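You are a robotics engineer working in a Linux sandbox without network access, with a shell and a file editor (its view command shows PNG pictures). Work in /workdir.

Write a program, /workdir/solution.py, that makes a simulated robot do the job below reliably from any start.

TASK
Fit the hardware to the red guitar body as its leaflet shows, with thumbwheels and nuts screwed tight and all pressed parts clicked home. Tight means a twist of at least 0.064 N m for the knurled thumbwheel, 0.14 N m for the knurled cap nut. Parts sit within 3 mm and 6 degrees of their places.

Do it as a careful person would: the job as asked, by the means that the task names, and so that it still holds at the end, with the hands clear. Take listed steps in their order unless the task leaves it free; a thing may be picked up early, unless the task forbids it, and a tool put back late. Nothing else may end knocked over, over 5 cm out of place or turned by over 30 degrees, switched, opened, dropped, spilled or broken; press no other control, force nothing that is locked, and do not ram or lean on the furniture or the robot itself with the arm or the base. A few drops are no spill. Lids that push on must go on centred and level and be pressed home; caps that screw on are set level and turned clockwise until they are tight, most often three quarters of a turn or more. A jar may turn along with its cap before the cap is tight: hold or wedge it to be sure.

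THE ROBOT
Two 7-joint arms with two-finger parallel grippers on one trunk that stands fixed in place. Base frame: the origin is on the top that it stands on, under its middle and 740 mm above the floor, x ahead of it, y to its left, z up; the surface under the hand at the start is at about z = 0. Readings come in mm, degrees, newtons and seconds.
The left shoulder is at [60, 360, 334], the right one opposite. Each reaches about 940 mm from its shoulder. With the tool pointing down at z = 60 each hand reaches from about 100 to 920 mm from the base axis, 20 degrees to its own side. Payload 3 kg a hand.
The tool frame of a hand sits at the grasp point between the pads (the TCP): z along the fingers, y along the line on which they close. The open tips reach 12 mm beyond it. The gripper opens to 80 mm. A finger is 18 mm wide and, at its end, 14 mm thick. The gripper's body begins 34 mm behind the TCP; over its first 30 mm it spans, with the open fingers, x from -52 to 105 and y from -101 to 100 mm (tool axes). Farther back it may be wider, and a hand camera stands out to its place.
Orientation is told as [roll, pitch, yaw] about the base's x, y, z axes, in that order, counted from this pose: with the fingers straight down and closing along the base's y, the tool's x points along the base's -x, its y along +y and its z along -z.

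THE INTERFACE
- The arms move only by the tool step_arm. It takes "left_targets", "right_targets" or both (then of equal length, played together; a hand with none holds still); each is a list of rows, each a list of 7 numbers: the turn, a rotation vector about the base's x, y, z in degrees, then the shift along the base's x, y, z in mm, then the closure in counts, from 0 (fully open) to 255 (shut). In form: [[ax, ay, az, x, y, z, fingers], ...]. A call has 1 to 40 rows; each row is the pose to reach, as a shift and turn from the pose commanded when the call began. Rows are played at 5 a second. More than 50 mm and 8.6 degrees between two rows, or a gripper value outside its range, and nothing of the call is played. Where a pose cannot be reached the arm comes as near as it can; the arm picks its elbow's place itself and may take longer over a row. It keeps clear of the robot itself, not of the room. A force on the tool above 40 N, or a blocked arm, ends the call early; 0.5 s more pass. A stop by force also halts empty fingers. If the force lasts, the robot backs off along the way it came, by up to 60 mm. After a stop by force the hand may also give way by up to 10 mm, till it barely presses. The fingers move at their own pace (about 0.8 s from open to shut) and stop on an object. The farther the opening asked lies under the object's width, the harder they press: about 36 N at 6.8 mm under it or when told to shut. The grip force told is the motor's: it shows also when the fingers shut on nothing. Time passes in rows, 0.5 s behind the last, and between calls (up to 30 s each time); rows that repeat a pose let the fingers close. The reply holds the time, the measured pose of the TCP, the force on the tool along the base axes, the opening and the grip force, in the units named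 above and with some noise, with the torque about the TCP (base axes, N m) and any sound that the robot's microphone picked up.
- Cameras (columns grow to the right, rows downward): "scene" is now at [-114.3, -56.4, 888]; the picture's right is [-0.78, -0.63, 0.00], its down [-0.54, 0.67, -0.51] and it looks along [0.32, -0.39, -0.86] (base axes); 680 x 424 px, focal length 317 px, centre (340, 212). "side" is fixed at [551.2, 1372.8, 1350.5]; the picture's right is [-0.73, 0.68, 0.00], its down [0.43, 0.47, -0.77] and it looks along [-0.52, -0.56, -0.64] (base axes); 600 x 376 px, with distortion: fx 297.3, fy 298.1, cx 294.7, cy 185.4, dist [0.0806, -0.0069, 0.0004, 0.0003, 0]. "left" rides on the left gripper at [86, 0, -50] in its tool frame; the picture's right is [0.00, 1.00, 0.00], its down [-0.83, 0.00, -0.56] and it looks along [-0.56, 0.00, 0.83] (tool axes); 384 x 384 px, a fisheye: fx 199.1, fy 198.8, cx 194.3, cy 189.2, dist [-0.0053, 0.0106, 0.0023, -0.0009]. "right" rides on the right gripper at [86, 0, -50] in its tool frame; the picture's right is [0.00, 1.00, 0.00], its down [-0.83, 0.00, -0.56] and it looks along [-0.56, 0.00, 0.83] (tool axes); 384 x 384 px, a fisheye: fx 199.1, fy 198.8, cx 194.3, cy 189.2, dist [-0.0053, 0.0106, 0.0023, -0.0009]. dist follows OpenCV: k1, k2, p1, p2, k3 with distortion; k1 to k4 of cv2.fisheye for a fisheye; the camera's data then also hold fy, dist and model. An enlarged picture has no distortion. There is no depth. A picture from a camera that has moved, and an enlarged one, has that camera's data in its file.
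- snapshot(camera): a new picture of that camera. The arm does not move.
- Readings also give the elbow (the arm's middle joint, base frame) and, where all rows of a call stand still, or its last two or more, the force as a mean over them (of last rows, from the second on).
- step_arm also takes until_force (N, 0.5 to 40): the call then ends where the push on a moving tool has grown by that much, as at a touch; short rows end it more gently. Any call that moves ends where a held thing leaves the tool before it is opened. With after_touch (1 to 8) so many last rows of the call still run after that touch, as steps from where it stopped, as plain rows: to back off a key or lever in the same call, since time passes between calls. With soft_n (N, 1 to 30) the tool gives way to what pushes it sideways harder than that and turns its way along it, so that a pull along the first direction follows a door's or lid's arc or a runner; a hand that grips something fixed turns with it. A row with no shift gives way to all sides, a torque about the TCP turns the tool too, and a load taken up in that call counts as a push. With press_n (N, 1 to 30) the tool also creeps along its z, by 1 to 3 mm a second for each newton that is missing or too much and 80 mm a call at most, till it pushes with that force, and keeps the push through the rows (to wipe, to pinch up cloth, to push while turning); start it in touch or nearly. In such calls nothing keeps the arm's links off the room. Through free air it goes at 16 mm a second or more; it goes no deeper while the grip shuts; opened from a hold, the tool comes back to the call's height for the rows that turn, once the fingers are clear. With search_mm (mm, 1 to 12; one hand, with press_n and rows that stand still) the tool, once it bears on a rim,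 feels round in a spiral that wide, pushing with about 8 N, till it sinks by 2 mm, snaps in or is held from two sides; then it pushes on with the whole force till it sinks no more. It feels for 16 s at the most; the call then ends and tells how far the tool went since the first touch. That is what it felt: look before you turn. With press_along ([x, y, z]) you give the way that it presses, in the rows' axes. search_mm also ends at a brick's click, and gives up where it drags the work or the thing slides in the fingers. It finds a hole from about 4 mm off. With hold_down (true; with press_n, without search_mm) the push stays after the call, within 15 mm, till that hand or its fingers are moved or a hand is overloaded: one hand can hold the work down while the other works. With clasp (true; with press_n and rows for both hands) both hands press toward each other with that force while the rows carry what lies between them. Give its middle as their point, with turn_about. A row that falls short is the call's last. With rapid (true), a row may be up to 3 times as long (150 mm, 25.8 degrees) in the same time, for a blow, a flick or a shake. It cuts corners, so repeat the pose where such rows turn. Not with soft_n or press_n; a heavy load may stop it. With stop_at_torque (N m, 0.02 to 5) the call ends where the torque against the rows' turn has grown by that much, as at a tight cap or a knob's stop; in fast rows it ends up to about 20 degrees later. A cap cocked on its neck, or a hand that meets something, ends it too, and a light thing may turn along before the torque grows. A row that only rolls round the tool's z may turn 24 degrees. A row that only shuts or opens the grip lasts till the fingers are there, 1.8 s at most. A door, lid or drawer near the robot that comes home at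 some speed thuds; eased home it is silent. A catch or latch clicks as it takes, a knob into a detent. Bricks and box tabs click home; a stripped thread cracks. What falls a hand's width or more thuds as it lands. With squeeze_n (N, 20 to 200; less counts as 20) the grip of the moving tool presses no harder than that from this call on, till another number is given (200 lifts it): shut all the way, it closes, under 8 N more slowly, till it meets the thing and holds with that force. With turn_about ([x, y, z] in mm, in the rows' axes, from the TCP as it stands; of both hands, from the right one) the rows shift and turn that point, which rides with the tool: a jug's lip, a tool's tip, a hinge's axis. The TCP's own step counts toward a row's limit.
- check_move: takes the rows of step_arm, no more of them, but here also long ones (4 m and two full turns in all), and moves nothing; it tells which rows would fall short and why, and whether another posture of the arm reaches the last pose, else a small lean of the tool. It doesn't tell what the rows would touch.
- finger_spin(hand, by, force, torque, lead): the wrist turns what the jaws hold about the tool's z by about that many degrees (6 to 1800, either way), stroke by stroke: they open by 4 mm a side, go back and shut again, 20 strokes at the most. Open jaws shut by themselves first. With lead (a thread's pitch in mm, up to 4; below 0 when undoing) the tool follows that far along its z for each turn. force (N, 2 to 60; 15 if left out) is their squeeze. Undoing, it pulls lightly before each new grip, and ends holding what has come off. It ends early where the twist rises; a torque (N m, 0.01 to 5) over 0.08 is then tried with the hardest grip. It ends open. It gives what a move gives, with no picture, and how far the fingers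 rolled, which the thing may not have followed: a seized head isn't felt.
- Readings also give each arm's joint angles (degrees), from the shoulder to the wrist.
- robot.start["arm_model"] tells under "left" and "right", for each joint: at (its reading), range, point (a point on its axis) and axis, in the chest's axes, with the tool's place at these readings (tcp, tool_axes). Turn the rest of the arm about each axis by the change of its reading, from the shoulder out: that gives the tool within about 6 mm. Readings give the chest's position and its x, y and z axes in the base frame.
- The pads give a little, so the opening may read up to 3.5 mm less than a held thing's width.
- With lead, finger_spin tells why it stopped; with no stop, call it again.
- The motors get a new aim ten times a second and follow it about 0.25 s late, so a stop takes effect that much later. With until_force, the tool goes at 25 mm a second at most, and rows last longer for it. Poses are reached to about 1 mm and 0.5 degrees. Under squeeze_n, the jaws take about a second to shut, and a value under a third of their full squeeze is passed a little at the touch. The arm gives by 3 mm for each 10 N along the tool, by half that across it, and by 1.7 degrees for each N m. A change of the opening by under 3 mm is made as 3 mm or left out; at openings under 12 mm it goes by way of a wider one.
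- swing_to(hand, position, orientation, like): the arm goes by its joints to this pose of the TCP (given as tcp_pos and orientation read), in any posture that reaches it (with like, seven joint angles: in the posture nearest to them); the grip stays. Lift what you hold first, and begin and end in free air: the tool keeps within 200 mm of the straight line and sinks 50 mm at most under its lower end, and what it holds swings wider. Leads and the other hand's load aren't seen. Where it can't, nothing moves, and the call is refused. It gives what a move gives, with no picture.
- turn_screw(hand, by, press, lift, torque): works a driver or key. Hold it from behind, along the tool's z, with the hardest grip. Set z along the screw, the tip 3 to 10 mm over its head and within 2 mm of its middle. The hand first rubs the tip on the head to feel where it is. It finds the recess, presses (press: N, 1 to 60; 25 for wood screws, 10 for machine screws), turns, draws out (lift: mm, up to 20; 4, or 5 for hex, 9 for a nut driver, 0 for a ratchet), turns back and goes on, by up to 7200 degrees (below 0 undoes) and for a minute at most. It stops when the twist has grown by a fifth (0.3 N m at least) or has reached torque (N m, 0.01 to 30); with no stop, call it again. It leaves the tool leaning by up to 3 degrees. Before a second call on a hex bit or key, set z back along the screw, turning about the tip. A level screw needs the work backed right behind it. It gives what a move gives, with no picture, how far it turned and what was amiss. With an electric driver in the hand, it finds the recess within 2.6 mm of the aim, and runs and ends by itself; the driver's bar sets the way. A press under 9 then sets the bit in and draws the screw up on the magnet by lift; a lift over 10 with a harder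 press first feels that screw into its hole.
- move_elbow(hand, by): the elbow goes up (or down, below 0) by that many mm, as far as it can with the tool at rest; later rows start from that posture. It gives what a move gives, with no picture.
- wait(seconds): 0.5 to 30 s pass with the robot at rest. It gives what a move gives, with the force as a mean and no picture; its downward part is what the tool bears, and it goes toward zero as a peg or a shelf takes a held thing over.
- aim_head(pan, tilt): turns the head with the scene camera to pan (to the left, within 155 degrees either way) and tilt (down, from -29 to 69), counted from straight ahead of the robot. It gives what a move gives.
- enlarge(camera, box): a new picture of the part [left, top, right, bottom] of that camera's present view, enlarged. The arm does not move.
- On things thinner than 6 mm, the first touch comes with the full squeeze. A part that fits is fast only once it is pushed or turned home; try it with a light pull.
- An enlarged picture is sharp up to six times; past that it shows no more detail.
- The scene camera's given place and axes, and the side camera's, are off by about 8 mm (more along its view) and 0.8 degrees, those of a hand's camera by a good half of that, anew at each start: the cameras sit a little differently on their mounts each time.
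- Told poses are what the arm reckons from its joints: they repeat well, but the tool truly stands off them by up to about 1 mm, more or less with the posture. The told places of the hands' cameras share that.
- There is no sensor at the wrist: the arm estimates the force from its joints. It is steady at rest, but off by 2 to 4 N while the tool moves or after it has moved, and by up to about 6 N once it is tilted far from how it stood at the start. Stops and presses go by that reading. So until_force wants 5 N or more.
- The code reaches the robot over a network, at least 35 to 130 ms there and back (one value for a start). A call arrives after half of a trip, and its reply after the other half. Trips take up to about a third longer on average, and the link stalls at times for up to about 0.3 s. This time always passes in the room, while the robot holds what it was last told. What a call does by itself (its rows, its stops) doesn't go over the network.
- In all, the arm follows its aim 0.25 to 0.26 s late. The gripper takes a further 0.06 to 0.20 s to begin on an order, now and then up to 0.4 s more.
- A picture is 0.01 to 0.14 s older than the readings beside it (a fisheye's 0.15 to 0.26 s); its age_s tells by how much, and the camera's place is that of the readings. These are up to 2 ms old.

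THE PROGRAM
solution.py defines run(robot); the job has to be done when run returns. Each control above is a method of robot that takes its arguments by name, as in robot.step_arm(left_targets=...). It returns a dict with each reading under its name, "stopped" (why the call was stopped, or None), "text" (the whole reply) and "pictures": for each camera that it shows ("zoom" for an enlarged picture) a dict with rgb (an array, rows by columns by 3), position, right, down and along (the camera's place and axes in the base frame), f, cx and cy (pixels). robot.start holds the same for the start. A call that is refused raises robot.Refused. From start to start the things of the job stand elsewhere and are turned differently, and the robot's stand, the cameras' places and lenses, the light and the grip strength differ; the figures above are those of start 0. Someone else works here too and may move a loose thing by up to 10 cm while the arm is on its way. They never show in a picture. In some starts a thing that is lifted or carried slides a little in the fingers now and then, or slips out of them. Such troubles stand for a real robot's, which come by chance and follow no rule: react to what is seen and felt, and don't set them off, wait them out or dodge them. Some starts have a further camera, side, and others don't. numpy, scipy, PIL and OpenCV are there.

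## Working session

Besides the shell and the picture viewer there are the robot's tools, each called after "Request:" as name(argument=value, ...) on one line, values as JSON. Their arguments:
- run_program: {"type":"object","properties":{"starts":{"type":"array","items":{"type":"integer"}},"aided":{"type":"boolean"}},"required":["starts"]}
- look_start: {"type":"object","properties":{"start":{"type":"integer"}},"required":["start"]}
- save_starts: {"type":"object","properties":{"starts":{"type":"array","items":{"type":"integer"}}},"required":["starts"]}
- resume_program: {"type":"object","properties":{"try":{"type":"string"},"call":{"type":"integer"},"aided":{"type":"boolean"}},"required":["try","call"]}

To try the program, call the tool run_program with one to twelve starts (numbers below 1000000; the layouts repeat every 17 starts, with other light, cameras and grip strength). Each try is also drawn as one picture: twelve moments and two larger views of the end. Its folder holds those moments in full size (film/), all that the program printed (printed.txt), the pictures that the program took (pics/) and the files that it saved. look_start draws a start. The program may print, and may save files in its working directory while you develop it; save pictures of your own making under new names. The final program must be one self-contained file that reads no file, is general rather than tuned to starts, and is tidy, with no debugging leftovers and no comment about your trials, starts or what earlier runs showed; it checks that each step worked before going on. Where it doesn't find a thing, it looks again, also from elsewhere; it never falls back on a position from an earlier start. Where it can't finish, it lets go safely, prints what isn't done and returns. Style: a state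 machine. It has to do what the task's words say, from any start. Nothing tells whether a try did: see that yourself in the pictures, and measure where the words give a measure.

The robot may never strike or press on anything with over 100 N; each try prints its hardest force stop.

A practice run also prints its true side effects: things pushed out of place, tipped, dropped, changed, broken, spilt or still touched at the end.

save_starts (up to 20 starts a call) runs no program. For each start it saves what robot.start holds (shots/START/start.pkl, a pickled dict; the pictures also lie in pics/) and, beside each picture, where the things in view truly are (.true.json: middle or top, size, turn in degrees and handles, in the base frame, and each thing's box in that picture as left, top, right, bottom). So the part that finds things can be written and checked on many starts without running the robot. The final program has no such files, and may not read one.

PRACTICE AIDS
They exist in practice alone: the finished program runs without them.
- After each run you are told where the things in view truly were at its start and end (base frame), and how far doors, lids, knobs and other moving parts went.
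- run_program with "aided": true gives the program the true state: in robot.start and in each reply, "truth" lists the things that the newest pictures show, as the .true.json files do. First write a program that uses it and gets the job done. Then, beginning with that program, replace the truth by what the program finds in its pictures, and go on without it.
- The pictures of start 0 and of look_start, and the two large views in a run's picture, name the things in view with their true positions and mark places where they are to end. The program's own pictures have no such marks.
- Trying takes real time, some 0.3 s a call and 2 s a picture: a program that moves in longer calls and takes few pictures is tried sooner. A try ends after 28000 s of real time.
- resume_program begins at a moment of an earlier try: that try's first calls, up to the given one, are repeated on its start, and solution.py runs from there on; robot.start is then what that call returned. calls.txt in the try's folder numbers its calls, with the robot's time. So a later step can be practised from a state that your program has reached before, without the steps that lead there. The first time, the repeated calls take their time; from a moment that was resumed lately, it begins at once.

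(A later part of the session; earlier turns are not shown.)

Request:
run_program(starts=[308,309,311,313,314,316,317,319,320,310,312,322], aided=true)

```text
start 308: the program ran to its end; ended at 1288 s after 792 calls; force stops 0; side effects: gb tail is still touched; picture: runs/038_start308/film.png
truly, at the start (base frame, mm): gold pickup middle [203.0, 67.0, 10.0], turned 9.0 degrees; black pickup middle [144.0, -94.0, 10.0], turned 173.0 degrees; preamp battery middle [132.0, 50.0, 9.0], turned -137.0 degrees; guitar bridge middle [116.0, -474.0, 8.0], turned 150.0 degrees; gold tailpiece middle [304.0, -390.0, 7.0], turned 97.0 degrees; cream pickup ring middle [386.0, 212.0, 18.0], turned -88.0 degrees; cream pickup ring middle [389.0, 128.0, 18.0], turned -88.0 degrees; white pickguard middle [484.0, 176.0, 16.0], turned -88.0 degrees; four-pot control panel middle [321.0, -540.0, 15.0], turned -178.0 degrees; black control knob middle [222.0, -303.0, 9.0], turned 152.0 degrees; black control knob middle [565.0, -516.0, 9.0], turned -4.0 degrees; black control knob middle [505.0, -306.0, 9.0], turned 44.0 degrees; black control knob middle [556.0, -463.0, 9.0], turned 38.0 degrees; toggle switch middle [115.0, -248.0, 19.0], turned -108.0 degrees; orange switch cap middle [492.0, -489.0, 31.0], turned -77.0 degrees; gold output jack middle [256.0, -444.0, 13.0], turned -15.0 degrees
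truly, at the end (base frame, mm): gold pickup middle [203.0, 67.0, 10.0], turned 9.0 degrees; black pickup middle [144.0, -94.0, 10.0], turned 173.0 degrees; preamp battery middle [271.0, 93.0, 9.0], turned -30.0 degrees; guitar bridge middle [116.0, -474.0, 8.0], turned 150.0 degrees; gold tailpiece middle [375.0, 53.0, 160.0], turned -90.0 degrees; cream pickup ring middle [386.0, 212.0, 18.0], turned -88.0 degrees; cream pickup ring middle [308.0, 54.0, 19.0], turned -87.0 degrees; white pickguard middle [484.0, 176.0, 16.0], turned -88.0 degrees; four-pot control panel middle [321.0, -540.0, 15.0], turned -178.0 degrees; black control knob middle [222.0, -303.0, 9.0], turned 152.0 degrees; black control knob middle [565.0, -516.0, 9.0], turned -4.0 degrees; black control knob middle [570.0, -427.0, 9.0], turned 99.0 degrees; black control knob middle [405.0, -153.0, 47.0], turned -9.0 degrees; toggle switch middle [115.0, -248.0, 19.0], turned -108.0 degrees; orange switch cap middle [492.0, -489.0, 31.0], turned -77.0 degrees; gold output jack middle [256.0, -444.0, 13.0], turned -15.0 degrees
done 0/20, setbacks 6, 1288 s, real 2132, cpu 299

start 309: the program ran to its end; ended at 1524 s after 1078 calls; force stops 0; side effects: none; picture: runs/038_start309/film.png
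truly, at the start (base frame, mm): gold pickup middle [246.0, 20.0, 10.0], turned -166.0 degrees; black pickup middle [201.0, -203.0, 10.0], turned -35.0 degrees; preamp battery middle [184.0, -397.0, 9.0], turned -84.0 degrees; guitar bridge middle [266.0, -704.0, 8.0], turned -83.0 degrees; gold tailpiece middle [156.0, -602.0, 7.0], turned -12.0 degrees; cream pickup ring middle [363.0, 16.0, 18.0], turned -77.0 degrees; cream pickup ring middle [382.0, -66.0, 18.0], turned -77.0 degrees; white pickguard middle [466.0, -2.0, 16.0], turned -77.0 degrees; four-pot control panel middle [320.0, -760.0, 15.0], turned 0.0 degrees; black control knob middle [549.0, -700.0, 9.0], turned -26.0 degrees; black control knob middle [626.0, -763.0, 9.0], turned -6.0 degrees; black control knob middle [592.0, -664.0, 9.0], turned 174.0 degrees; black control knob middle [343.0, -806.0, 9.0], turned 12.0 degrees; toggle switch middle [532.0, -632.0, 19.0], turned 19.0 degrees; orange switch cap middle [471.0, -774.0, 31.0], turned -84.0 degrees; gold output jack middle [361.0, -605.0, 13.0], turned 59.0 degrees
truly, at the end (base frame, mm): gold pickup middle [246.0, 20.0, 10.0], turned -166.0 degrees; black pickup middle [201.0, -203.0, 10.0], turned -35.0 degrees; preamp battery middle [184.0, -397.0, 9.0], turned -84.0 degrees; guitar bridge middle [263.0, -715.0, 8.0], turned -99.0 degrees; gold tailpiece middle [156.0, -602.0, 7.0], turned -12.0 degrees; cream pickup ring middle [363.0, 16.0, 18.0], turned -77.0 degrees; cream pickup ring middle [382.0, -66.0, 18.0], turned -77.0 degrees; white pickguard middle [466.0, -2.0, 16.0], turned -77.0 degrees; four-pot control panel middle [229.0, -77.0, 15.0], turned -30.0 degrees; black control knob middle [549.0, -700.0, 9.0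], turned -26.0 degrees; black control knob middle [343.0, -806.0, 9.0], turned 12.0 degrees; toggle switch middle [268.0, -637.0, 19.0], turned 177.0 degrees; orange switch cap middle [136.0, -737.0, 9.0], turned 160.0 degrees; gold output jack middle [371.0, -620.0, 12.0], turned 58.0 degrees; knurled thumbwheel middle [409.0, -627.0, 4.0], turned -124.0 degrees; knurled cap nut middle [437.0, -179.0, 8.0], turned 83.0 degrees
done 0/20, setbacks 6, 1524 s, real 2288, cpu 167

start 311: the program ran to its end; ended at 908 s after 594 calls; force stops 0; side effects: gb tail is still touched; picture: runs/038_start311/film.png
truly, at the start (base frame, mm): gold pickup middle [153.0, 92.0, 10.0], turned -156.0 degrees; black pickup middle [403.0, 199.0, 10.0], turned -14.0 degrees; preamp battery middle [177.0, -64.0, 9.0], turned 112.0 degrees; guitar bridge middle [213.0, -434.0, 8.0], turned 180.0 degrees; gold tailpiece middle [186.0, -603.0, 7.0], turned 102.0 degrees; cream pickup ring middle [345.0, 48.0, 18.0], turned -99.0 degrees; cream pickup ring middle [332.0, -35.0, 18.0], turned -99.0 degrees; white pickguard middle [434.0, -7.0, 16.0], turned -99.0 degrees; four-pot control panel middle [298.0, -666.0, 15.0], turned 5.0 degrees; black control knob middle [505.0, -578.0, 9.0], turned 64.0 degrees; black control knob middle [255.0, -477.0, 9.0], turned -66.0 degrees; black control knob middle [346.0, -564.0, 9.0], turned -165.0 degrees; black control knob middle [313.0, -519.0, 9.0], turned -145.0 degrees; toggle switch middle [599.0, -600.0, 19.0], turned -151.0 degrees; orange switch cap middle [449.0, -626.0, 31.0], turned -89.0 degrees; gold output jack middle [537.0, -682.0, 13.0], turned -108.0 degrees
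truly, at the end (base frame, mm): gold pickup middle [190.0, 44.0, 10.0], turned -120.0 degrees; black pickup middle [609.0, 83.0, 10.0], turned -1.0 degrees; preamp battery middle [177.0, -64.0, 9.0], turned 112.0 degrees; guitar bridge middle [213.0, -434.0, 8.0], turned 180.0 degrees; gold tailpiece middle [421.0, -119.0, 167.0], turned -135.0 degrees; cream pickup ring middle [370.0, 142.0, 4.0], turned 90.0 degrees; cream pickup ring middle [333.0, -61.0, 16.0], turned -86.0 degrees; white pickguard middle [212.0, 142.0, 2.0], turned 151.0 degrees; four-pot control panel middle [298.0, -666.0, 15.0], turned 5.0 degrees; black control knob middle [505.0, -578.0, 9.0], turned 64.0 degrees; black control knob middle [255.0, -477.0, 9.0], turned -66.0 degrees; black control knob middle [346.0, -564.0, 9.0], turned -165.0 degrees; black control knob middle [313.0, -519.0, 9.0], turned -145.0 degrees; toggle switch middle [599.0, -600.0, 19.0], turned -151.0 degrees; orange switch cap middle [449.0, -626.0, 31.0], turned -89.0 degrees; gold output jack middle [537.0, -682.0, 13.0], turned -108.0 degrees
done 0/20, setbacks 5, 908 s, real 1460, cpu 229

start 313: the program ran to its end; ended at 1536 s after 815 calls; force stops 1, the hardest at 40 N; side effects: none; picture: runs/038_start313/film.png
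truly, at the start (base frame, mm): gold pickup middle [192.0, 50.0, 10.0], turned -114.0 degrees; black pickup middle [166.0, -208.0, 10.0], turned -50.0 degrees; preamp battery middle [306.0, -136.0, 9.0], turned 23.0 degrees; guitar bridge middle [197.0, -422.0, 8.0], turned -22.0 degrees; gold tailpiece middle [126.0, -620.0, 7.0], turned -163.0 degrees; cream pickup ring middle [446.0, 28.0, 18.0], turned -110.0 degrees; cream pickup ring middle [417.0, -51.0, 18.0], turned -110.0 degrees; white pickguard middle [523.0, -42.0, 16.0], turned -110.0 degrees; four-pot control panel middle [315.0, -748.0, 15.0], turned 3.0 degrees; black control knob middle [327.0, -582.0, 9.0], turned -94.0 degrees; black control knob middle [575.0, -690.0, 9.0], turned -67.0 degrees; black control knob middle [613.0, -736.0, 9.0], turned -123.0 degrees; toggle switch middle [678.0, -762.0, 19.0], turned 127.0 degrees; orange switch cap middle [465.0, -738.0, 31.0], turned -87.0 degrees; gold output jack middle [367.0, -644.0, 13.0], turned -80.0 degrees; knurled thumbwheel middle [184.0, -776.0, 4.0], turned -46.0 degrees
truly, at the end (base frame, mm): gold pickup middle [192.0, 50.0, 10.0], turned -114.0 degrees; black pickup middle [166.0, -208.0, 10.0], turned -50.0 degrees; preamp battery middle [306.0, -136.0, 9.0], turned 23.0 degrees; guitar bridge middle [197.0, -422.0, 8.0], turned -22.0 degrees; gold tailpiece middle [209.0, -657.0, 7.0], turned 120.0 degrees; cream pickup ring middle [446.0, 28.0, 18.0], turned -110.0 degrees; cream pickup ring middle [417.0, -51.0, 18.0], turned -110.0 degrees; white pickguard middle [523.0, -42.0, 16.0], turned -110.0 degrees; four-pot control panel middle [315.0, -748.0, 15.0], turned 3.0 degrees; black control knob middle [575.0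, -690.0, 9.0], turned -67.0 degrees; black control knob middle [613.0, -736.0, 9.0], turned -123.0 degrees; toggle switch middle [678.0, -762.0, 19.0], turned 127.0 degrees; orange switch cap middle [465.0, -738.0, 31.0], turned -87.0 degrees; gold output jack middle [395.0, -304.0, 50.0], turned 89.0 degrees; knurled thumbwheel middle [184.0, -776.0, 4.0], turned -46.0 degrees; knurled cap nut middle [635.0, 2.0, 8.0], turned 4.0 degrees
done 0/20, setbacks 2, 1536 s, real 2645, cpu 567

start 314: the program ran to its end; ended at 1550 s after 812 calls; force stops 0; side effects: none; picture: runs/038_start314/film.png
truly, at the start (base frame, mm): gold pickup middle [233.0, 151.0, 10.0], turned 17.0 degrees; black pickup middle [143.0, 86.0, 10.0], turned -49.0 degrees; preamp battery middle [183.0, -48.0, 9.0], turned 81.0 degrees; guitar bridge middle [360.0, -530.0, 8.0], turned -175.0 degrees; gold tailpiece middle [194.0, -227.0, 7.0], turned -123.0 degrees; cream pickup ring middle [401.0, 97.0, 18.0], turned -121.0 degrees; cream pickup ring middle [357.0, 25.0, 18.0], turned -121.0 degrees; white pickguard middle [462.0, 13.0, 16.0], turned -121.0 degrees; four-pot control panel middle [203.0, -631.0, 15.0], turned 52.0 degrees; black control knob middle [142.0, -458.0, 9.0], turned -11.0 degrees; black control knob middle [504.0, -477.0, 9.0], turned -42.0 degrees; black control knob middle [242.0, -471.0, 9.0], turned -40.0 degrees; black control knob middle [674.0, -535.0, 9.0], turned -49.0 degrees; toggle switch middle [524.0, -266.0, 19.0], turned 132.0 degrees; orange switch cap middle [422.0, -608.0, 31.0], turned -90.0 degrees; gold output jack middle [661.0, -666.0, 13.0], turned -95.0 degrees
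truly, at the end (base frame, mm): gold pickup middle [233.0, 151.0, 10.0], turned 17.0 degrees; black pickup middle [143.0, 86.0, 10.0], turned -49.0 degrees; preamp battery middle [183.0, -48.0, 9.0], turned 81.0 degrees; guitar bridge middle [360.0, -530.0, 8.0], turned -175.0 degrees; gold tailpiece middle [271.0, -638.0, 7.0], turned 90.0 degrees; cream pickup ring middle [401.0, 97.0, 18.0], turned -121.0 degrees; cream pickup ring middle [357.0, 25.0, 18.0], turned -121.0 degrees; white pickguard middle [462.0, 13.0, 16.0], turned -121.0 degrees; four-pot control panel middle [467.0, -120.0, 66.0], turned -15.0 degrees; black control knob middle [142.0, -458.0, 9.0], turned -11.0 degrees; black control knob middle [242.0, -471.0, 9.0], turned -40.0 degrees; toggle switch middle [524.0, -266.0, 19.0], turned 132.0 degrees; orange switch cap middle [422.0, -608.0, 31.0], turned -90.0 degrees; gold output jack middle [661.0, -666.0, 13.0], turned -95.0 degrees; knurled thumbwheel middle [621.0, -612.0, 4.0], turned 53.0 degrees; knurled cap nut middle [582.0, 43.0, 8.0], turned -86.0 degrees
done 0/20, setbacks 1, 1550 s, real 2784, cpu 623

start 316: the program ran to its end; ended at 1557 s after 954 calls; force stops 0; side effects: none; picture: runs/038_start316/film.png
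truly, at the start (base frame, mm): gold pickup middle [112.0, 189.0, 10.0], turned 87.0 degrees; black pickup middle [153.0, 22.0, 10.0], turned -112.0 degrees; preamp battery middle [425.0, -86.0, 9.0], turned -102.0 degrees; guitar bridge middle [189.0, -396.0, 8.0], turned 27.0 degrees; gold tailpiece middle [210.0, -244.0, 7.0], turned 51.0 degrees; cream pickup ring middle [380.0, 129.0, 18.0], turned -109.0 degrees; cream pickup ring middle [353.0, 49.0, 18.0], turned -109.0 degrees; white pickguard middle [458.0, 61.0, 16.0], turned -109.0 degrees; four-pot control panel middle [238.0, -659.0, 15.0], turned 1.0 degrees; black control knob middle [579.0, -536.0, 9.0], turned -90.0 degrees; black control knob middle [250.0, -474.0, 9.0], turned -105.0 degrees; black control knob middle [514.0, -461.0, 9.0], turned -99.0 degrees; black control knob middle [191.0, -607.0, 9.0], turned 40.0 degrees; toggle switch middle [525.0, -594.0, 19.0], turned 11.0 degrees; gold output jack middle [367.0, -589.0, 13.0], turned -81.0 degrees; knurled thumbwheel middle [122.0, -551.0, 4.0], turned 64.0 degrees
truly, at the end (base frame, mm): gold pickup middle [112.0, 189.0, 10.0], turned 87.0 degrees; black pickup middle [153.0, 22.0, 10.0], turned -112.0 degrees; preamp battery middle [425.0, -86.0, 9.0], turned -102.0 degrees; guitar bridge middle [216.0, -453.0, 8.0], turned 17.0 degrees; gold tailpiece middle [230.0, 104.0, 7.0], turned 30.0 degrees; cream pickup ring middle [380.0, 129.0, 18.0], turned -109.0 degrees; cream pickup ring middle [353.0, 49.0, 18.0], turned -109.0 degrees; white pickguard middle [615.0, -638.0, 2.0], turned 150.0 degrees; four-pot control panel middle [238.0, -659.0, 15.0], turned 1.0 degrees; toggle switch middle [527.0, -586.0, 19.0], turned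 6.0 degrees; knurled cap nut middle [268.0, -23.0, 8.0], turned -52.0 degrees; knurled cap nut middle [578.0, 160.0, 8.0], turned 25.0 degrees; short silver pole piece middle [263.0, 234.0, 16.0], turned -90.0 degrees; long gold pole piece middle [223.0, 234.0, 17.0], turned -90.0 degrees; short silver pole piece middle [303.0, 234.0, 16.0], turned -90.0 degrees; long gold pole piece middle [343.0, 234.0, 17.0], turned -90.0 degrees
done 0/20, setbacks 5, 1557 s, real 2514, cpu 321

start 317: the program ran to its end; ended at 1568 s after 935 calls; force stops 0; side effects: none; picture: runs/038_start317/film.png
truly, at the start (base frame, mm): gold pickup middle [417.0, 357.0, 10.0], turned 179.0 degrees; black pickup middle [159.0, 250.0, 10.0], turned -73.0 degrees; preamp battery middle [217.0, -4.0, 9.0], turned -106.0 degrees; guitar bridge middle [187.0, -94.0, 8.0], turned -89.0 degrees; gold tailpiece middle [100.0, -187.0, 7.0], turned 46.0 degrees; cream pickup ring middle [334.0, 241.0, 18.0], turned -92.0 degrees; cream pickup ring middle [331.0, 157.0, 18.0], turned -92.0 degrees; white pickguard middle [428.0, 198.0, 16.0], turned -92.0 degrees; four-pot control panel middle [312.0, -403.0, 15.0], turned 171.0 degrees; black control knob middle [526.0, -262.0, 9.0], turned 43.0 degrees; black control knob middle [514.0, -52.0, 9.0], turned -101.0 degrees; black control knob middle [230.0, -483.0, 9.0], turned -132.0 degrees; black control knob middle [410.0, -313.0, 9.0], turned -47.0 degrees; toggle switch middle [320.0, -328.0, 19.0], turned 20.0 degrees; orange switch cap middle [483.0, -467.0, 31.0], turned -83.0 degrees; gold output jack middle [568.0, -399.0, 13.0], turned 58.0 degrees
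truly, at the end (base frame, mm): gold pickup middle [417.0, 357.0, 10.0], turned 179.0 degrees; black pickup middle [159.0, 250.0, 10.0], turned -73.0 degrees; preamp battery middle [470.0, -299.0, 9.0], turned -31.0 degrees; guitar bridge middle [572.0, -489.0, 8.0], turned -91.0 degrees; gold tailpiece middle [170.0, 103.0, 7.0], turned 150.0 degrees; cream pickup ring middle [334.0, 241.0, 18.0], turned -92.0 degrees; cream pickup ring middle [116.0, -118.0, 4.0], turned 57.0 degrees; white pickguard middle [428.0, 198.0, 16.0], turned -92.0 degrees; four-pot control panel middle [312.0, -403.0, 15.0], turned 171.0 degrees; black control knob middle [526.0, -262.0, 9.0], turned 43.0 degrees; black control knob middle [514.0, -52.0, 9.0], turned -101.0 degrees; black control knob middle [410.0, -313.0, 9.0], turned -47.0 degrees; toggle switch middle [320.0, -328.0, 19.0], turned 20.0 degrees; orange switch cap middle [214.0, -148.0, 5.0], turned -4.0 degrees; gold output jack middle [568.0, -399.0, 13.0], turned 58.0 degrees; knurled thumbwheel middle [206.0, -253.0, 4.0], turned 66.0 degrees
done 0/20, setbacks 4, 1568 s, real 2625, cpu 491

start 319: the program ran to its end; ended at 1384 s after 844 calls; force stops 0; side effects: none; picture: runs/038_start319/film.png
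truly, at the start (base frame, mm): gold pickup middle [266.0, -86.0, 10.0], turned 67.0 degrees; black pickup middle [226.0, -176.0, 10.0], turned -2.0 degrees; preamp battery middle [344.0, -276.0, 9.0], turned -51.0 degrees; guitar bridge middle [142.0, -544.0, 8.0], turned -34.0 degrees; gold tailpiece middle [197.0, -780.0, 7.0], turned -101.0 degrees; cream pickup ring middle [466.0, -86.0, 18.0], turned -83.0 degrees; cream pickup ring middle [477.0, -169.0, 18.0], turned -83.0 degrees; white pickguard middle [566.0, -114.0, 16.0], turned -83.0 degrees; four-pot control panel middle [215.0, -874.0, 15.0], turned 176.0 degrees; black control knob middle [301.0, -708.0, 9.0], turned -147.0 degrees; black control knob middle [562.0, -825.0, 9.0], turned -117.0 degrees; black control knob middle [410.0, -751.0, 9.0], turned -109.0 degrees; toggle switch middle [361.0, -723.0, 19.0], turned 101.0 degrees; gold output jack middle [623.0, -781.0, 13.0], turned 134.0 degrees; knurled thumbwheel middle [76.0, -685.0, 4.0], turned 123.0 degrees; knurled cap nut middle [433.0, -289.0, 8.0], turned -135.0 degrees
truly, at the end (base frame, mm): gold pickup middle [266.0, -86.0, 10.0], turned 67.0 degrees; black pickup middle [226.0, -176.0, 10.0], turned -2.0 degrees; preamp battery middle [344.0, -276.0, 9.0], turned -51.0 degrees; guitar bridge middle [249.0, -797.0, 8.0], turned 90.0 degrees; gold tailpiece middle [151.0, -737.0, 7.0], turned 120.0 degrees; cream pickup ring middle [466.0, -86.0, 18.0], turned -83.0 degrees; cream pickup ring middle [477.0, -169.0, 18.0], turned -83.0 degrees; white pickguard middle [566.0, -114.0, 16.0], turned -83.0 degrees; four-pot control panel middle [215.0, -874.0, 15.0], turned 175.0 degrees; black control knob middle [150.0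, -16.0, 9.0], turned 117.0 degrees; black control knob middle [562.0, -825.0, 9.0], turned -117.0 degrees; gold output jack middle [623.0, -781.0, 13.0], turned 134.0 degrees; knurled cap nut middle [350.0, -178.0, 8.0], turned -107.0 degrees; knurled cap nut middle [231.0, -383.0, 9.0], turned -42.0 degrees; long gold pole piece middle [223.0, 34.0, 17.0], turned -90.0 degrees; long gold pole piece middle [223.0, 76.0, 17.0], turned -90.0 degrees
done 0/20, setbacks 2, 1384 s, real 2335, cpu 333

start 320: the program ran to its end; ended at 761 s after 498 calls; force stops 0; side effects: gb bridge is still touched; picture: runs/038_start320/film.png
truly, at the start (base frame, mm): gold pickup middle [165.0, -236.0, 10.0], turned -48.0 degrees; black pickup middle [191.0, -56.0, 10.0], turned 169.0 degrees; preamp battery middle [254.0, -17.0, 9.0], turned 95.0 degrees; guitar bridge middle [158.0, -463.0, 8.0], turned -23.0 degrees; gold tailpiece middle [117.0, -577.0, 7.0], turned 156.0 degrees; cream pickup ring middle [407.0, -16.0, 18.0], turned -97.0 degrees; cream pickup ring middle [397.0, -100.0, 18.0], turned -97.0 degrees; white pickguard middle [497.0, -67.0, 16.0], turned -97.0 degrees; four-pot control panel middle [229.0, -766.0, 15.0], turned 163.0 degrees; black control knob middle [522.0, -382.0, 9.0], turned 37.0 degrees; black control knob middle [284.0, -605.0, 9.0], turned -29.0 degrees; black control knob middle [666.0, -782.0, 9.0], turned 64.0 degrees; black control knob middle [214.0, -679.0, 9.0], turned 126.0 degrees; toggle switch middle [438.0, -783.0, 19.0], turned -113.0 degrees; orange switch cap middle [369.0, -754.0, 31.0], turned -92.0 degrees; gold output jack middle [469.0, -644.0, 13.0], turned -167.0 degrees
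truly, at the end (base frame, mm): gold pickup middle [165.0, -236.0, 10.0], turned -48.0 degrees; black pickup middle [191.0, -56.0, 10.0], turned 169.0 degrees; preamp battery middle [254.0, -17.0, 9.0], turned 95.0 degrees; guitar bridge middle [508.0, -262.0, 165.0], turned 0.0 degrees; gold tailpiece middle [117.0, -577.0, 7.0], turned 156.0 degrees; cream pickup ring middle [407.0, -16.0, 18.0], turned -97.0 degrees; cream pickup ring middle [397.0, -100.0, 18.0], turned -97.0 degrees; white pickguard middle [497.0, -67.0, 16.0], turned -97.0 degrees; four-pot control panel middle [229.0, -766.0, 15.0], turned 163.0 degrees; black control knob middle [522.0, -382.0, 9.0], turned 37.0 degrees; black control knob middle [626.0, -16.0, 9.0], turned 72.0 degrees; toggle switch middle [438.0, -783.0, 19.0], turned -113.0 degrees; gold output jack middle [509.0, -192.0, 12.0], turned -84.0 degrees; knurled cap nut middle [312.0, 15.0, 8.0], turned 38.0 degrees; knurled cap nut middle [309.0, -163.0, 8.0], turned -175.0 degrees; guitar body leaflet middle [643.0, -375.0, 183.0], turned -90.0 degrees
done 0/20, setbacks 3, 761 s, real 1093, cpu 110

start 310: the program ran to its end; ended at 707 s after 527 calls; force stops 0; side effects: gb tail is still touched; picture: runs/038_start310/film.png
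truly, at the start (base frame, mm): gold pickup middle [45.0, -220.0, 10.0], turned -35.0 degrees; black pickup middle [147.0, -233.0, 10.0], turned -7.0 degrees; preamp battery middle [312.0, 6.0, 9.0], turned 164.0 degrees; guitar bridge middle [367.0, -692.0, 8.0], turned 179.0 degrees; gold tailpiece middle [216.0, -760.0, 7.0], turned -99.0 degrees; cream pickup ring middle [343.0, -102.0, 18.0], turned -75.0 degrees; cream pickup ring middle [366.0, -183.0, 18.0], turned -75.0 degrees; white pickguard middle [446.0, -115.0, 16.0], turned -75.0 degrees; four-pot control panel middle [192.0, -823.0, 15.0], turned 180.0 degrees; black control knob middle [454.0, -406.0, 9.0], turned 51.0 degrees; black control knob middle [363.0, -829.0, 9.0], turned -87.0 degrees; black control knob middle [492.0, -721.0, 9.0], turned -35.0 degrees; black control knob middle [323.0, -707.0, 9.0], turned -7.0 degrees; toggle switch middle [108.0, -518.0, 19.0], turned 127.0 degrees; gold output jack middle [224.0, -663.0, 13.0], turned -100.0 degrees; knurled thumbwheel middle [65.0, -589.0, 4.0], turned -127.0 degrees
truly, at the end (base frame, mm): gold pickup middle [45.0, -220.0, 10.0], turned -35.0 degrees; black pickup middle [147.0, -233.0, 10.0], turned -7.0 degrees; preamp battery middle [577.0, -766.0, 9.0], turned 91.0 degrees; guitar bridge middle [367.0, -692.0, 8.0], turned 179.0 degrees; gold tailpiece middle [238.0, -733.0, 164.0], turned 180.0 degrees; cream pickup ring middle [343.0, -102.0, 18.0], turned -75.0 degrees; cream pickup ring middle [100.0, -708.0, 4.0], turned -30.0 degrees; white pickguard middle [251.0, -367.0, 57.0], turned -90.0 degrees; four-pot control panel middle [192.0, -823.0, 15.0], turned 180.0 degrees; black control knob middle [454.0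, -406.0, 9.0], turned 51.0 degrees; black control knob middle [363.0, -829.0, 9.0], turned -87.0 degrees; black control knob middle [492.0, -721.0, 9.0], turned -35.0 degrees; black control knob middle [323.0, -707.0, 9.0], turned -7.0 degrees; toggle switch middle [108.0, -518.0, 19.0], turned 127.0 degrees; orange switch cap middle [237.0, -797.0, 5.0], turned -27.0 degrees; gold output jack middle [224.0, -663.0, 13.0], turned -100.0 degrees
done 10/20, setbacks 4, 707 s, real 991, cpu 82

start 312: the program ran to its end; ended at 1510 s after 880 calls; force stops 0; side effects: none; picture: runs/038_start312/film.png
truly, at the start (base frame, mm): gold pickup middle [160.0, -240.0, 10.0], turned 12.0 degrees; black pickup middle [106.0, -115.0, 10.0], turned -39.0 degrees; preamp battery middle [180.0, 88.0, 9.0], turned -23.0 degrees; guitar bridge middle [237.0, -523.0, 8.0], turned 146.0 degrees; gold tailpiece middle [670.0, -636.0, 7.0], turned -20.0 degrees; cream pickup ring middle [435.0, 95.0, 18.0], turned -80.0 degrees; cream pickup ring middle [449.0, 12.0, 18.0], turned -80.0 degrees; white pickguard middle [536.0, 72.0, 16.0], turned -80.0 degrees; four-pot control panel middle [80.0, -591.0, 15.0], turned 171.0 degrees; black control knob middle [511.0, -666.0, 9.0], turned 134.0 degrees; black control knob middle [442.0, -501.0, 9.0], turned -86.0 degrees; black control knob middle [656.0, -528.0, 9.0], turned 133.0 degrees; black control knob middle [403.0, -581.0, 9.0], turned -104.0 degrees; toggle switch middle [315.0, -593.0, 19.0], turned 61.0 degrees; gold output jack middle [306.0, -682.0, 13.0], turned 164.0 degrees; knurled thumbwheel middle [370.0, -523.0, 4.0], turned -133.0 degrees
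truly, at the end (base frame, mm): gold pickup middle [160.0, -240.0, 10.0], turned 12.0 degrees; black pickup middle [172.0, -15.0, 10.0], turned -30.0 degrees; preamp battery middle [180.0, 88.0, 9.0], turned -23.0 degrees; guitar bridge middle [269.0, -16.0, 8.0], turned -60.0 degrees; cream pickup ring middle [435.0, 95.0, 18.0], turned -80.0 degrees; cream pickup ring middle [449.0, 12.0, 18.0], turned -80.0 degrees; white pickguard middle [536.0, 72.0, 16.0], turned -80.0 degrees; four-pot control panel middle [80.0, -591.0, 15.0], turned 171.0 degrees; black control knob middle [511.0, -666.0, 9.0], turned 134.0 degrees; black control knob middle [403.0, -581.0, 9.0], turned -104.0 degrees; toggle switch middle [289.0, -425.0, 57.0], turned 38.0 degrees; knurled thumbwheel middle [370.0, -523.0, 4.0], turned -133.0 degrees; knurled cap nut middle [231.0, -636.0, 8.0], turned 34.0 degrees; knurled thumbwheel middle [571.0, -640.0, 4.0], turned -40.0 degrees; knurled cap nut middle [290.0, 124.0, 8.0], turned -50.0 degrees; short silver pole piece middle [263.0, 234.0, 16.0], turned -90.0 degrees
done 0/20, setbacks 2, 1510 s, real 2627, cpu 387

start 322: the program ran to its end; ended at 1455 s after 3197 calls; force stops 1, the hardest at 40 N; side effects: none; picture: runs/038_start322/film.png
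truly, at the start (base frame, mm): gold pickup middle [126.0, -90.0, 10.0], turned -89.0 degrees; black pickup middle [209.0, -410.0, 10.0], turned 169.0 degrees; preamp battery middle [231.0, -263.0, 9.0], turned 40.0 degrees; guitar bridge middle [126.0, -589.0, 8.0], turned -69.0 degrees; gold tailpiece middle [156.0, -778.0, 7.0], turned 51.0 degrees; cream pickup ring middle [385.0, -108.0, 18.0], turned -90.0 degrees; cream pickup ring middle [385.0, -192.0, 18.0], turned -90.0 degrees; white pickguard middle [481.0, -148.0, 16.0], turned -90.0 degrees; four-pot control panel middle [320.0, -860.0, 15.0], turned 0.0 degrees; black control knob middle [355.0, -740.0, 9.0], turned -60.0 degrees; toggle switch middle [221.0, -693.0, 19.0], turned -133.0 degrees; gold output jack middle [262.0, -808.0, 13.0], turned -151.0 degrees; knurled thumbwheel middle [316.0, -915.0, 4.0], turned 164.0 degrees; knurled cap nut middle [552.0, -109.0, 8.0], turned 179.0 degrees; knurled thumbwheel middle [286.0, -738.0, 4.0], turned -25.0 degrees; knurled cap nut middle [582.0, -185.0, 8.0], turned 131.0 degrees
truly, at the end (base frame, mm): gold pickup middle [68.0, -490.0, 10.0], turned -33.0 degrees; black pickup middle [203.0, -408.0, 10.0], turned 159.0 degrees; preamp battery middle [231.0, -263.0, 9.0], turned 40.0 degrees; guitar bridge middle [126.0, -589.0, 8.0], turned -69.0 degrees; gold tailpiece middle [156.0, -778.0, 7.0], turned 51.0 degrees; cream pickup ring middle [385.0, -108.0, 18.0], turned -90.0 degrees; cream pickup ring middle [385.0, -192.0, 18.0], turned -90.0 degrees; white pickguard middle [481.0, -148.0, 16.0], turned -90.0 degrees; four-pot control panel middle [320.0, -860.0, 15.0], turned 0.0 degrees; black control knob middle [562.0, -749.0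, 9.0], turned -51.0 degrees; black control knob middle [253.0, -73.0, 9.0], turned 77.0 degrees; knurled cap nut middle [552.0, -109.0, 8.0], turned 179.0 degrees; knurled cap nut middle [582.0, -185.0, 8.0], turned 131.0 degrees; bass tuner middle [280.0, 673.0, 25.0], turned -90.0 degrees; bass tuner middle [280.0, 609.0, 25.0], turned -90.0 degrees; bass tuner middle [280.0, 737.0, 25.0], turned -90.0 degrees
done 0/20, setbacks 2, 1455 s, real 2027, cpu 77
```

```bash
cd /workdir; cat > dev/dl.sh <<'EOF'
#!/bin/bash
# log of drop tests
for r in "$@"; do echo "===== $r"; grep -v "^      #\|   stock\|CHOOSE\|\] RECOVER\|\] PLAN\|\] PICK\|\] INSPECT\|^RECOVER.*slipped\|^SET_DOWN.*slipped\|lies tipped" runs/$r/log.txt | sed -E 's/ q\[.*//; s/ cpu[0-9]+//; s/ +/ /g; s/\. /,/g; s/\.\]/]/g; s/\[ /[/g' | cut -c1-${W:-170}; done
EOF
chmod +x dev/dl.sh; dev/dl.sh 038_start308 038_start309 038_start311
```

```text
===== 038_start308
 [0 0s] START 
 [5 10s] FIND_GUITAR 
 [30 43s] SURVEY 
TEST knob
 [108 141s] SIGHT knob [555.1 -462.9 0,] lie0
 [114 167s] LOCATE knob at [556,-463,0] right c15 relay tilt0
DROP knob at [390,-115,124] guitar=True tilt36
 [140 201s] SEEK knob [389.5 -115.3 0,] lie0
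 [165 240s] SIGHT tailpiece [303.2 -389.6 0,] lie0
 [169 264s] LOCATE tailpiece at [303,-390,0] right c162 relay tilt2
 [192 293s] SET_DOWN 
 [205 312s] LOCATE tailpiece at [409,-487,0] right c120 wield tilt52
 [222 348s] RAKE 
 [228 356s] SET_DOWN 
 [239 380s] SIGHT knob [520.7 -279.6 0,] lie90
 [244 387s] SEEK knob [520.7 -279.6 0,] lie90
INSPECTED knob [403,-411,16] yaw0 lie180 -> SEEK | [222, -303, 9] y152.0 t0 [565, -516, 9] y-4.0 t0 [505, -306, 9] y44.0 t0 [405, -153, 47] y-9.0 t90
 [269 431s] SEEK knob [403.2 -410.6 7,] lie180
 [294 477s] LOCATE knob at [269,-312,43] right c242 relay tilt36
PICK (knob): the fingers shut to 0.0 mm
 [310 498s] SEEK knob [269.2 -312.4 42.6] lie90
INSPECTED knob [134,-450,32] yaw62 lie90 -> SEEK | [222, -303, 9] y152.0 t0 [565, -516, 9] y-4.0 t0 [505, -306, 9] y44.0 t0 [405, -153, 47] y-9.0 t90
 [333 528s] SEEK knob [133.8 -450.3 22,] lie90
 [365 582s] LOCATE knob at [320,-583,6] right c197 relay tilt33
PICK (knob): the fingers shut to 0.0 mm
 [383 607s] SEEK knob [319.9 -583.4 6.3] lie90
INSPECTED knob [397,-423,23] yaw-0 lie180 -> SEEK | [222, -303, 9] y152.0 t0 [565, -516, 9] y-4.0 t0 [505, -306, 9] y44.0 t0 [405, -153, 47] y-9.0 t90
 [410 650s] SEEK knob [397,-422.9 14,] lie180
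 [434 691s] SIGHT knob [504.7 -306,0,] lie0
 [438 708s] LOCATE tailpiece at [429,-487,0] right c70 wield tilt52
 [459 758s] RAKE 
 [467 782s] STROKE [505,-306][-14,-42] c185 tilt7
 [480 796s] SET_DOWN 
 [491 815s] SIGHT knob [483.9 -341.8 0,] lie0
 [495 819s] LOCATE knob at [484,-342,0] right c35 relay tilt7
 [512 842s] SET_DOWN 
TEST skipped output jack
TEST tailpiece
 [521 855s] SIGHT tailpiece [429.5 -487,0,] lie0
 [525 885s] LOCATE tailpiece at [429,-486,0] right c46 relay tilt0
DROP tailpiece at [176,108,153] guitar=False tilt49
 [553 918s] SEEK tailpiece [175.8 108.1 0,] lie0
TEST battery
 [577 957s] SIGHT battery [131.5 50,0,] lie0
 [581 964s] LOCATE battery at [132,49,0] right c82 relay tilt0
DROP battery at [307,36,139] guitar=False tilt41
 [608 996s] SEEK battery [307.1 35.2 0,] lie0
 [629 1022s] LOCATE battery at [301,74,0] right c64 relay tilt21
 [651 1055s] SET_DOWN 
TEST pickup ring
 [674 1090s] SIGHT pickup ring [388.9 128.2 14,] lie0
 [678 1097s] LOCATE pickup ring at [389,128,14] right c32 relay tilt0
DROP pickup ring at [325,66,150] guitar=False tilt49
 [700 1126s] SEEK pickup ring [324.8 65.7 0,] lie0
 [730 1166s] LOCATE tailpiece at [105,128,0] right c134 relay tilt14
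 [750 1215s] SET_DOWN 
 [762 1234s] LOCATE tailpiece at [349,293,0] right c112 wield tilt52
 [784 1281s] RAKE 
Traceback (most recent call last):
 File "/workdir/dev/harness.py", line 88, in main
 job.run()
 ~~~~~~~^^
 File "/workdir/dev/sol.py", line 1920, in run
 following = getattr(self, state.name.lower())()
 File "/workdir/dev/harness.py", line 79, in wrap
 r=f()
 File "/workdir/dev/sol.py", line 2131, in rake
 and self.find_again(part, [arm.look(place, part.kind.radius + 50)], 45, [place[2]])):
 ~~~~~~~~~~~~~~~^^^^^^^^^^^^^^^^^^^^^^^^^^^^^^^^^^^^^^^^^^^^^^^^^^^^^^^^^^^^^^^^
 File "/workdir/dev/sol.py", line 2368, in find_again
 for sighting in sift(sightings, {part.kind: 1}, [other for other in self.room.parts if other is not part]):
 ~~~~^^^^^^^^^^^^^^^^^^^^^^^^^^^^^^^^^^^^^^^^^^^^^^^^^^^^^^^^^^^^^^^^^^^^^^^^^^^^^^^^^^^^^^
 File "/workdir/dev/sol.py", line 1134, in sift
 if (sum(other.kind.upright is part.kind.upright for other in parts) < wanted[part.kind.upright]
 ~~~~~~^^^^^^^^^^^^^^^^^^^
KeyError: Kind(name='pickup ring', colour=(0.5, 0.23, 0.02), shape=Shape(blocks=[Block(x=0, y=0, length=92, width=48, corner=3, foot=0, top=7)], marks=[Block(x=-41.0, y=0
 [0,, 1,, 0,, 21.85],
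 [-0,, 0,, 1,, 0,],
 [0,, 0,, 0,, 1,]]), pivot=False), Grip(width=4.3, length=20, foot=0, top=7, tips=3, near=0.0, frame=array([[1,, 0,, 0,, 0,],
 [0,, 1,, 0,, -21.85],
 [-0,, 0,, 1,, 0,],
 [0,, 0,, 0,, 1,]]), pivot=False)], rest=14, crown=None, rolls=(), hidden=[])
===== 038_start309
 [0 0s] START 
 [5 10s] FIND_GUITAR 
 [30 42s] SURVEY 
TEST switch cap
 [108 142s] SIGHT switch cap [470.7 -773.9 22,] lie0
 [114 169s] LOCATE switch cap at [471,-774,22] right c37 relay tilt0
DROP switch cap at [233,-687,122] guitar=False tilt36
 [137 198s] SEEK switch cap [232.7 -686.9 0,] lie0
 [166 245s] LOCATE switch cap at [302,-685,0] right c413 relay tilt0
 [188 272s] SET_DOWN 
SET_DOWN (switch cap): the swing was stopped: stopped (right hand): the arm was blocked (hand on something outside); the commanded pose is now the measured one
 [190 278s] SET_DOWN 
 [213 313s] LOCATE switch cap at [106,-724,0] right c223 relay tilt0
 [233 336s] SET_DOWN 
 [259 372s] LOCATE switch cap at [126,-740,0] right c283 relay tilt0
 [277 397s] SET_DOWN 
 [304 436s] LOCATE switch cap at [122,-737,0] right c224 relay tilt0
 [325 461s] SET_DOWN 
 [349 493s] LOCATE switch cap at [124,-737,0] right c357 relay tilt0
 [371 522s] SET_DOWN 
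 [396 566s] LOCATE switch cap at [152,-734,0] right c244 relay tilt0
 [413 592s] SET_DOWN 
 [441 634s] LOCATE switch cap at [124,-741,0] right c234 relay tilt0
 [462 660s] SET_DOWN 
 [486 693s] LOCATE switch cap at [123,-738,0] right c404 relay tilt25
 [508 719s] SET_DOWN 
TEST control panel
 [532 750s] SIGHT control panel [319.6 -759.9 0,] lie0
 [537 756s] LOCATE control panel at [320,-760,0] right c34 relay tilt0
DROP control panel at [370,-379,137] guitar=True tilt54
 [559 785s] SEEK control panel [369.7 -379,0,] lie0
 [581 817s] LOCATE control panel at [379,-407,50] right c99 relay tilt0
 [602 845s] SET_DOWN 
TEST cap nut
 [611 859s] SIGHT cap nut [571.8 1.3 0,] lie0
 [615 863s] LOCATE cap nut at [572,1,0] right c35 relay tilt0
DROP cap nut at [348,-592,122] guitar=False tilt47
 [644 900s] SEEK cap nut [347.6 -592.3 0,] lie0
 [669 936s] LOCATE cap nut at [311,-594,0] right c91 relay tilt25
 [690 960s] SET_DOWN 
 [717 1002s] LOCATE cap nut at [608,-19,0] right c215 relay tilt4
 [734 1027s] SET_DOWN 
 [761 1070s] LOCATE cap nut at [605,-34,0] right c55 relay tilt28
 [783 1097s] SET_DOWN 
 [809 1136s] LOCATE cap nut at [612,-13,0] right c126 relay tilt4
 [827 1157s] SET_DOWN 
SET_DOWN (cap nut): the swing was stopped: stopped (right hand): the held thing left the tool; the commanded pose is now the measured one
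 [831 1163s] SEEK cap nut [641.8 -71.9 0,] lie29
INSPECTED cap nut [643,108,9] yaw89 lie90 -> SEEK | 
 [857 1204s] SEEK cap nut [643.5 107.7 0,] lie90
 [882 1246s] LOCATE cap nut at [522,-28,0] right c91 relay tilt16
 [904 1274s] SET_DOWN 
TEST toggle switch
 [931 1319s] SIGHT toggle switch [531.5 -632.3 0,] lie0
 [938 1331s] LOCATE toggle switch at [531,-632,0] right c28 relay tilt0
DROP toggle switch at [400,-662,136] guitar=False tilt50
 [968 1365s] SEEK toggle switch [400.2 -662.5 0,] lie0
 [993 1412s] LOCATE toggle switch at [422,-655,0] right c161 relay tilt5
 [1011 1434s] SET_DOWN 
 [1035 1467s] LOCATE toggle switch at [350,-738,0] right c39 relay tilt0
 [1054 1490s] SET_DOWN 
===== 038_start311
 [0 0s] START 
 [4 7s] FIND_GUITAR 
FIND_GUITAR: the right camera does not make out the guitar's cavities
 [29 40s] START 
 [32 44s] FIND_GUITAR 
 [58 78s] SURVEY 
TEST black pickup
 [138 176s] SIGHT black pickup [403.4 199.3 0,] lie0
 [142 196s] LOCATE black pickup at [403,199,0] right c53 relay tilt0
DROP black pickup at [427,27,147] guitar=False tilt34
 [166 226s] SEEK black pickup [428,26.4 0,] lie0
 [191 261s] LOCATE black pickup at [392,-50,6] right c108 relay tilt12
 [212 289s] SET_DOWN 
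 [238 329s] LOCATE black pickup at [616,83,0] right c73 relay tilt4
 [256 351s] SET_DOWN 
TEST pickguard
 [282 390s] SIGHT pickguard [434.5 -7.6 14,] lie0
 [286 398s] LOCATE pickguard at [438,-7,14] right c31 relay tilt0
DROP pickguard at [372,-469,156] guitar=True tilt53
 [308 425s] SEEK pickguard [371.7 -469,0,] lie0
 [328 454s] LOCATE pickguard at [268,-592,0] right c142 relay tilt0
 [348 478s] SET_DOWN 
 [373 512s] SIGHT gold pickup [153.3 93.3 0,] lie0
 [377 546s] LOCATE gold pickup at [153,92,0] right c92 relay tilt0
 [398 570s] SET_DOWN 
 [407 583s] SIGHT pickup ring [345.8 48.3 14,] lie0
 [411 618s] LOCATE pickup ring at [346,67,14] right c38 relay tilt0
 [432 640s] SET_DOWN 
TEST thumbwheel
 [442 655s] SIGHT thumbwheel [521.1 -536.4 0,] lie0
 [449 696s] LOCATE thumbwheel at [522,-536,0] right c21 relay tilt0
DROP thumbwheel at [429,-232,124] guitar=True tilt33
 [477 731s] SEEK thumbwheel [428.6 -232.2 0,] lie0
 [499 760s] LOCATE tailpiece at [186,-603,0] right c136 wield tilt38
LOCATE (tailpiece): it is not where it was
 [510 789s] SEEK tailpiece [186,-602.8 0,] lie0
 [531 817s] LOCATE tailpiece at [245,-619,0] right c71 relay tilt0
 [553 843s] SET_DOWN 
 [562 854s] LOCATE tailpiece at [270,-617,0] right c180 wield tilt52
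 [587 900s] RAKE 
Traceback (most recent call last):
 File "/workdir/dev/harness.py", line 88, in main
 job.run()
 ~~~~~~~^^
 File "/workdir/dev/sol.py", line 1920, in run
 following = getattr(self, state.name.lower())()
 File "/workdir/dev/harness.py", line 79, in wrap
 r=f()
 File "/workdir/dev/sol.py", line 2131, in rake
 and self.find_again(part, [arm.look(place, part.kind.radius + 50)], 45, [place[2]])):
 ~~~~~~~~~~~~~~~^^^^^^^^^^^^^^^^^^^^^^^^^^^^^^^^^^^^^^^^^^^^^^^^^^^^^^^^^^^^^^^^
 File "/workdir/dev/sol.py", line 2368, in find_again
 for sighting in sift(sightings, {part.kind: 1}, [other for other in self.room.parts if other is not part]):
 ~~~~^^^^^^^^^^^^^^^^^^^^^^^^^^^^^^^^^^^^^^^^^^^^^^^^^^^^^^^^^^^^^^^^^^^^^^^^^^^^^^^^^^^^^^
 File "/workdir/dev/sol.py", line 1134, in sift
 if (sum(other.kind.upright is part.kind.upright for other in parts) < wanted[part.kind.upright]
 ~~~~~~^^^^^^^^^^^^^^^^^^^
KeyError: Kind(name='thumbwheel', colour=(0.5, 0.21, -0.05), shape=Shape(blocks=[Block(x=0, y=0, length=21, width=21, corner=10.5, foot=0, top=7)], marks=[Block(x=0, y=0,
 [0., 1., 0., 0],
 [-0., 0., 1., 0],
 [0., 0., 0., 1]]), pivot=True)], rest=0.0, crown=None, rolls=(90,), hidden=[Block(x=0, y=0, length=5.4, width=5.4, corner=2.7, foot=0, top=0)])
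```

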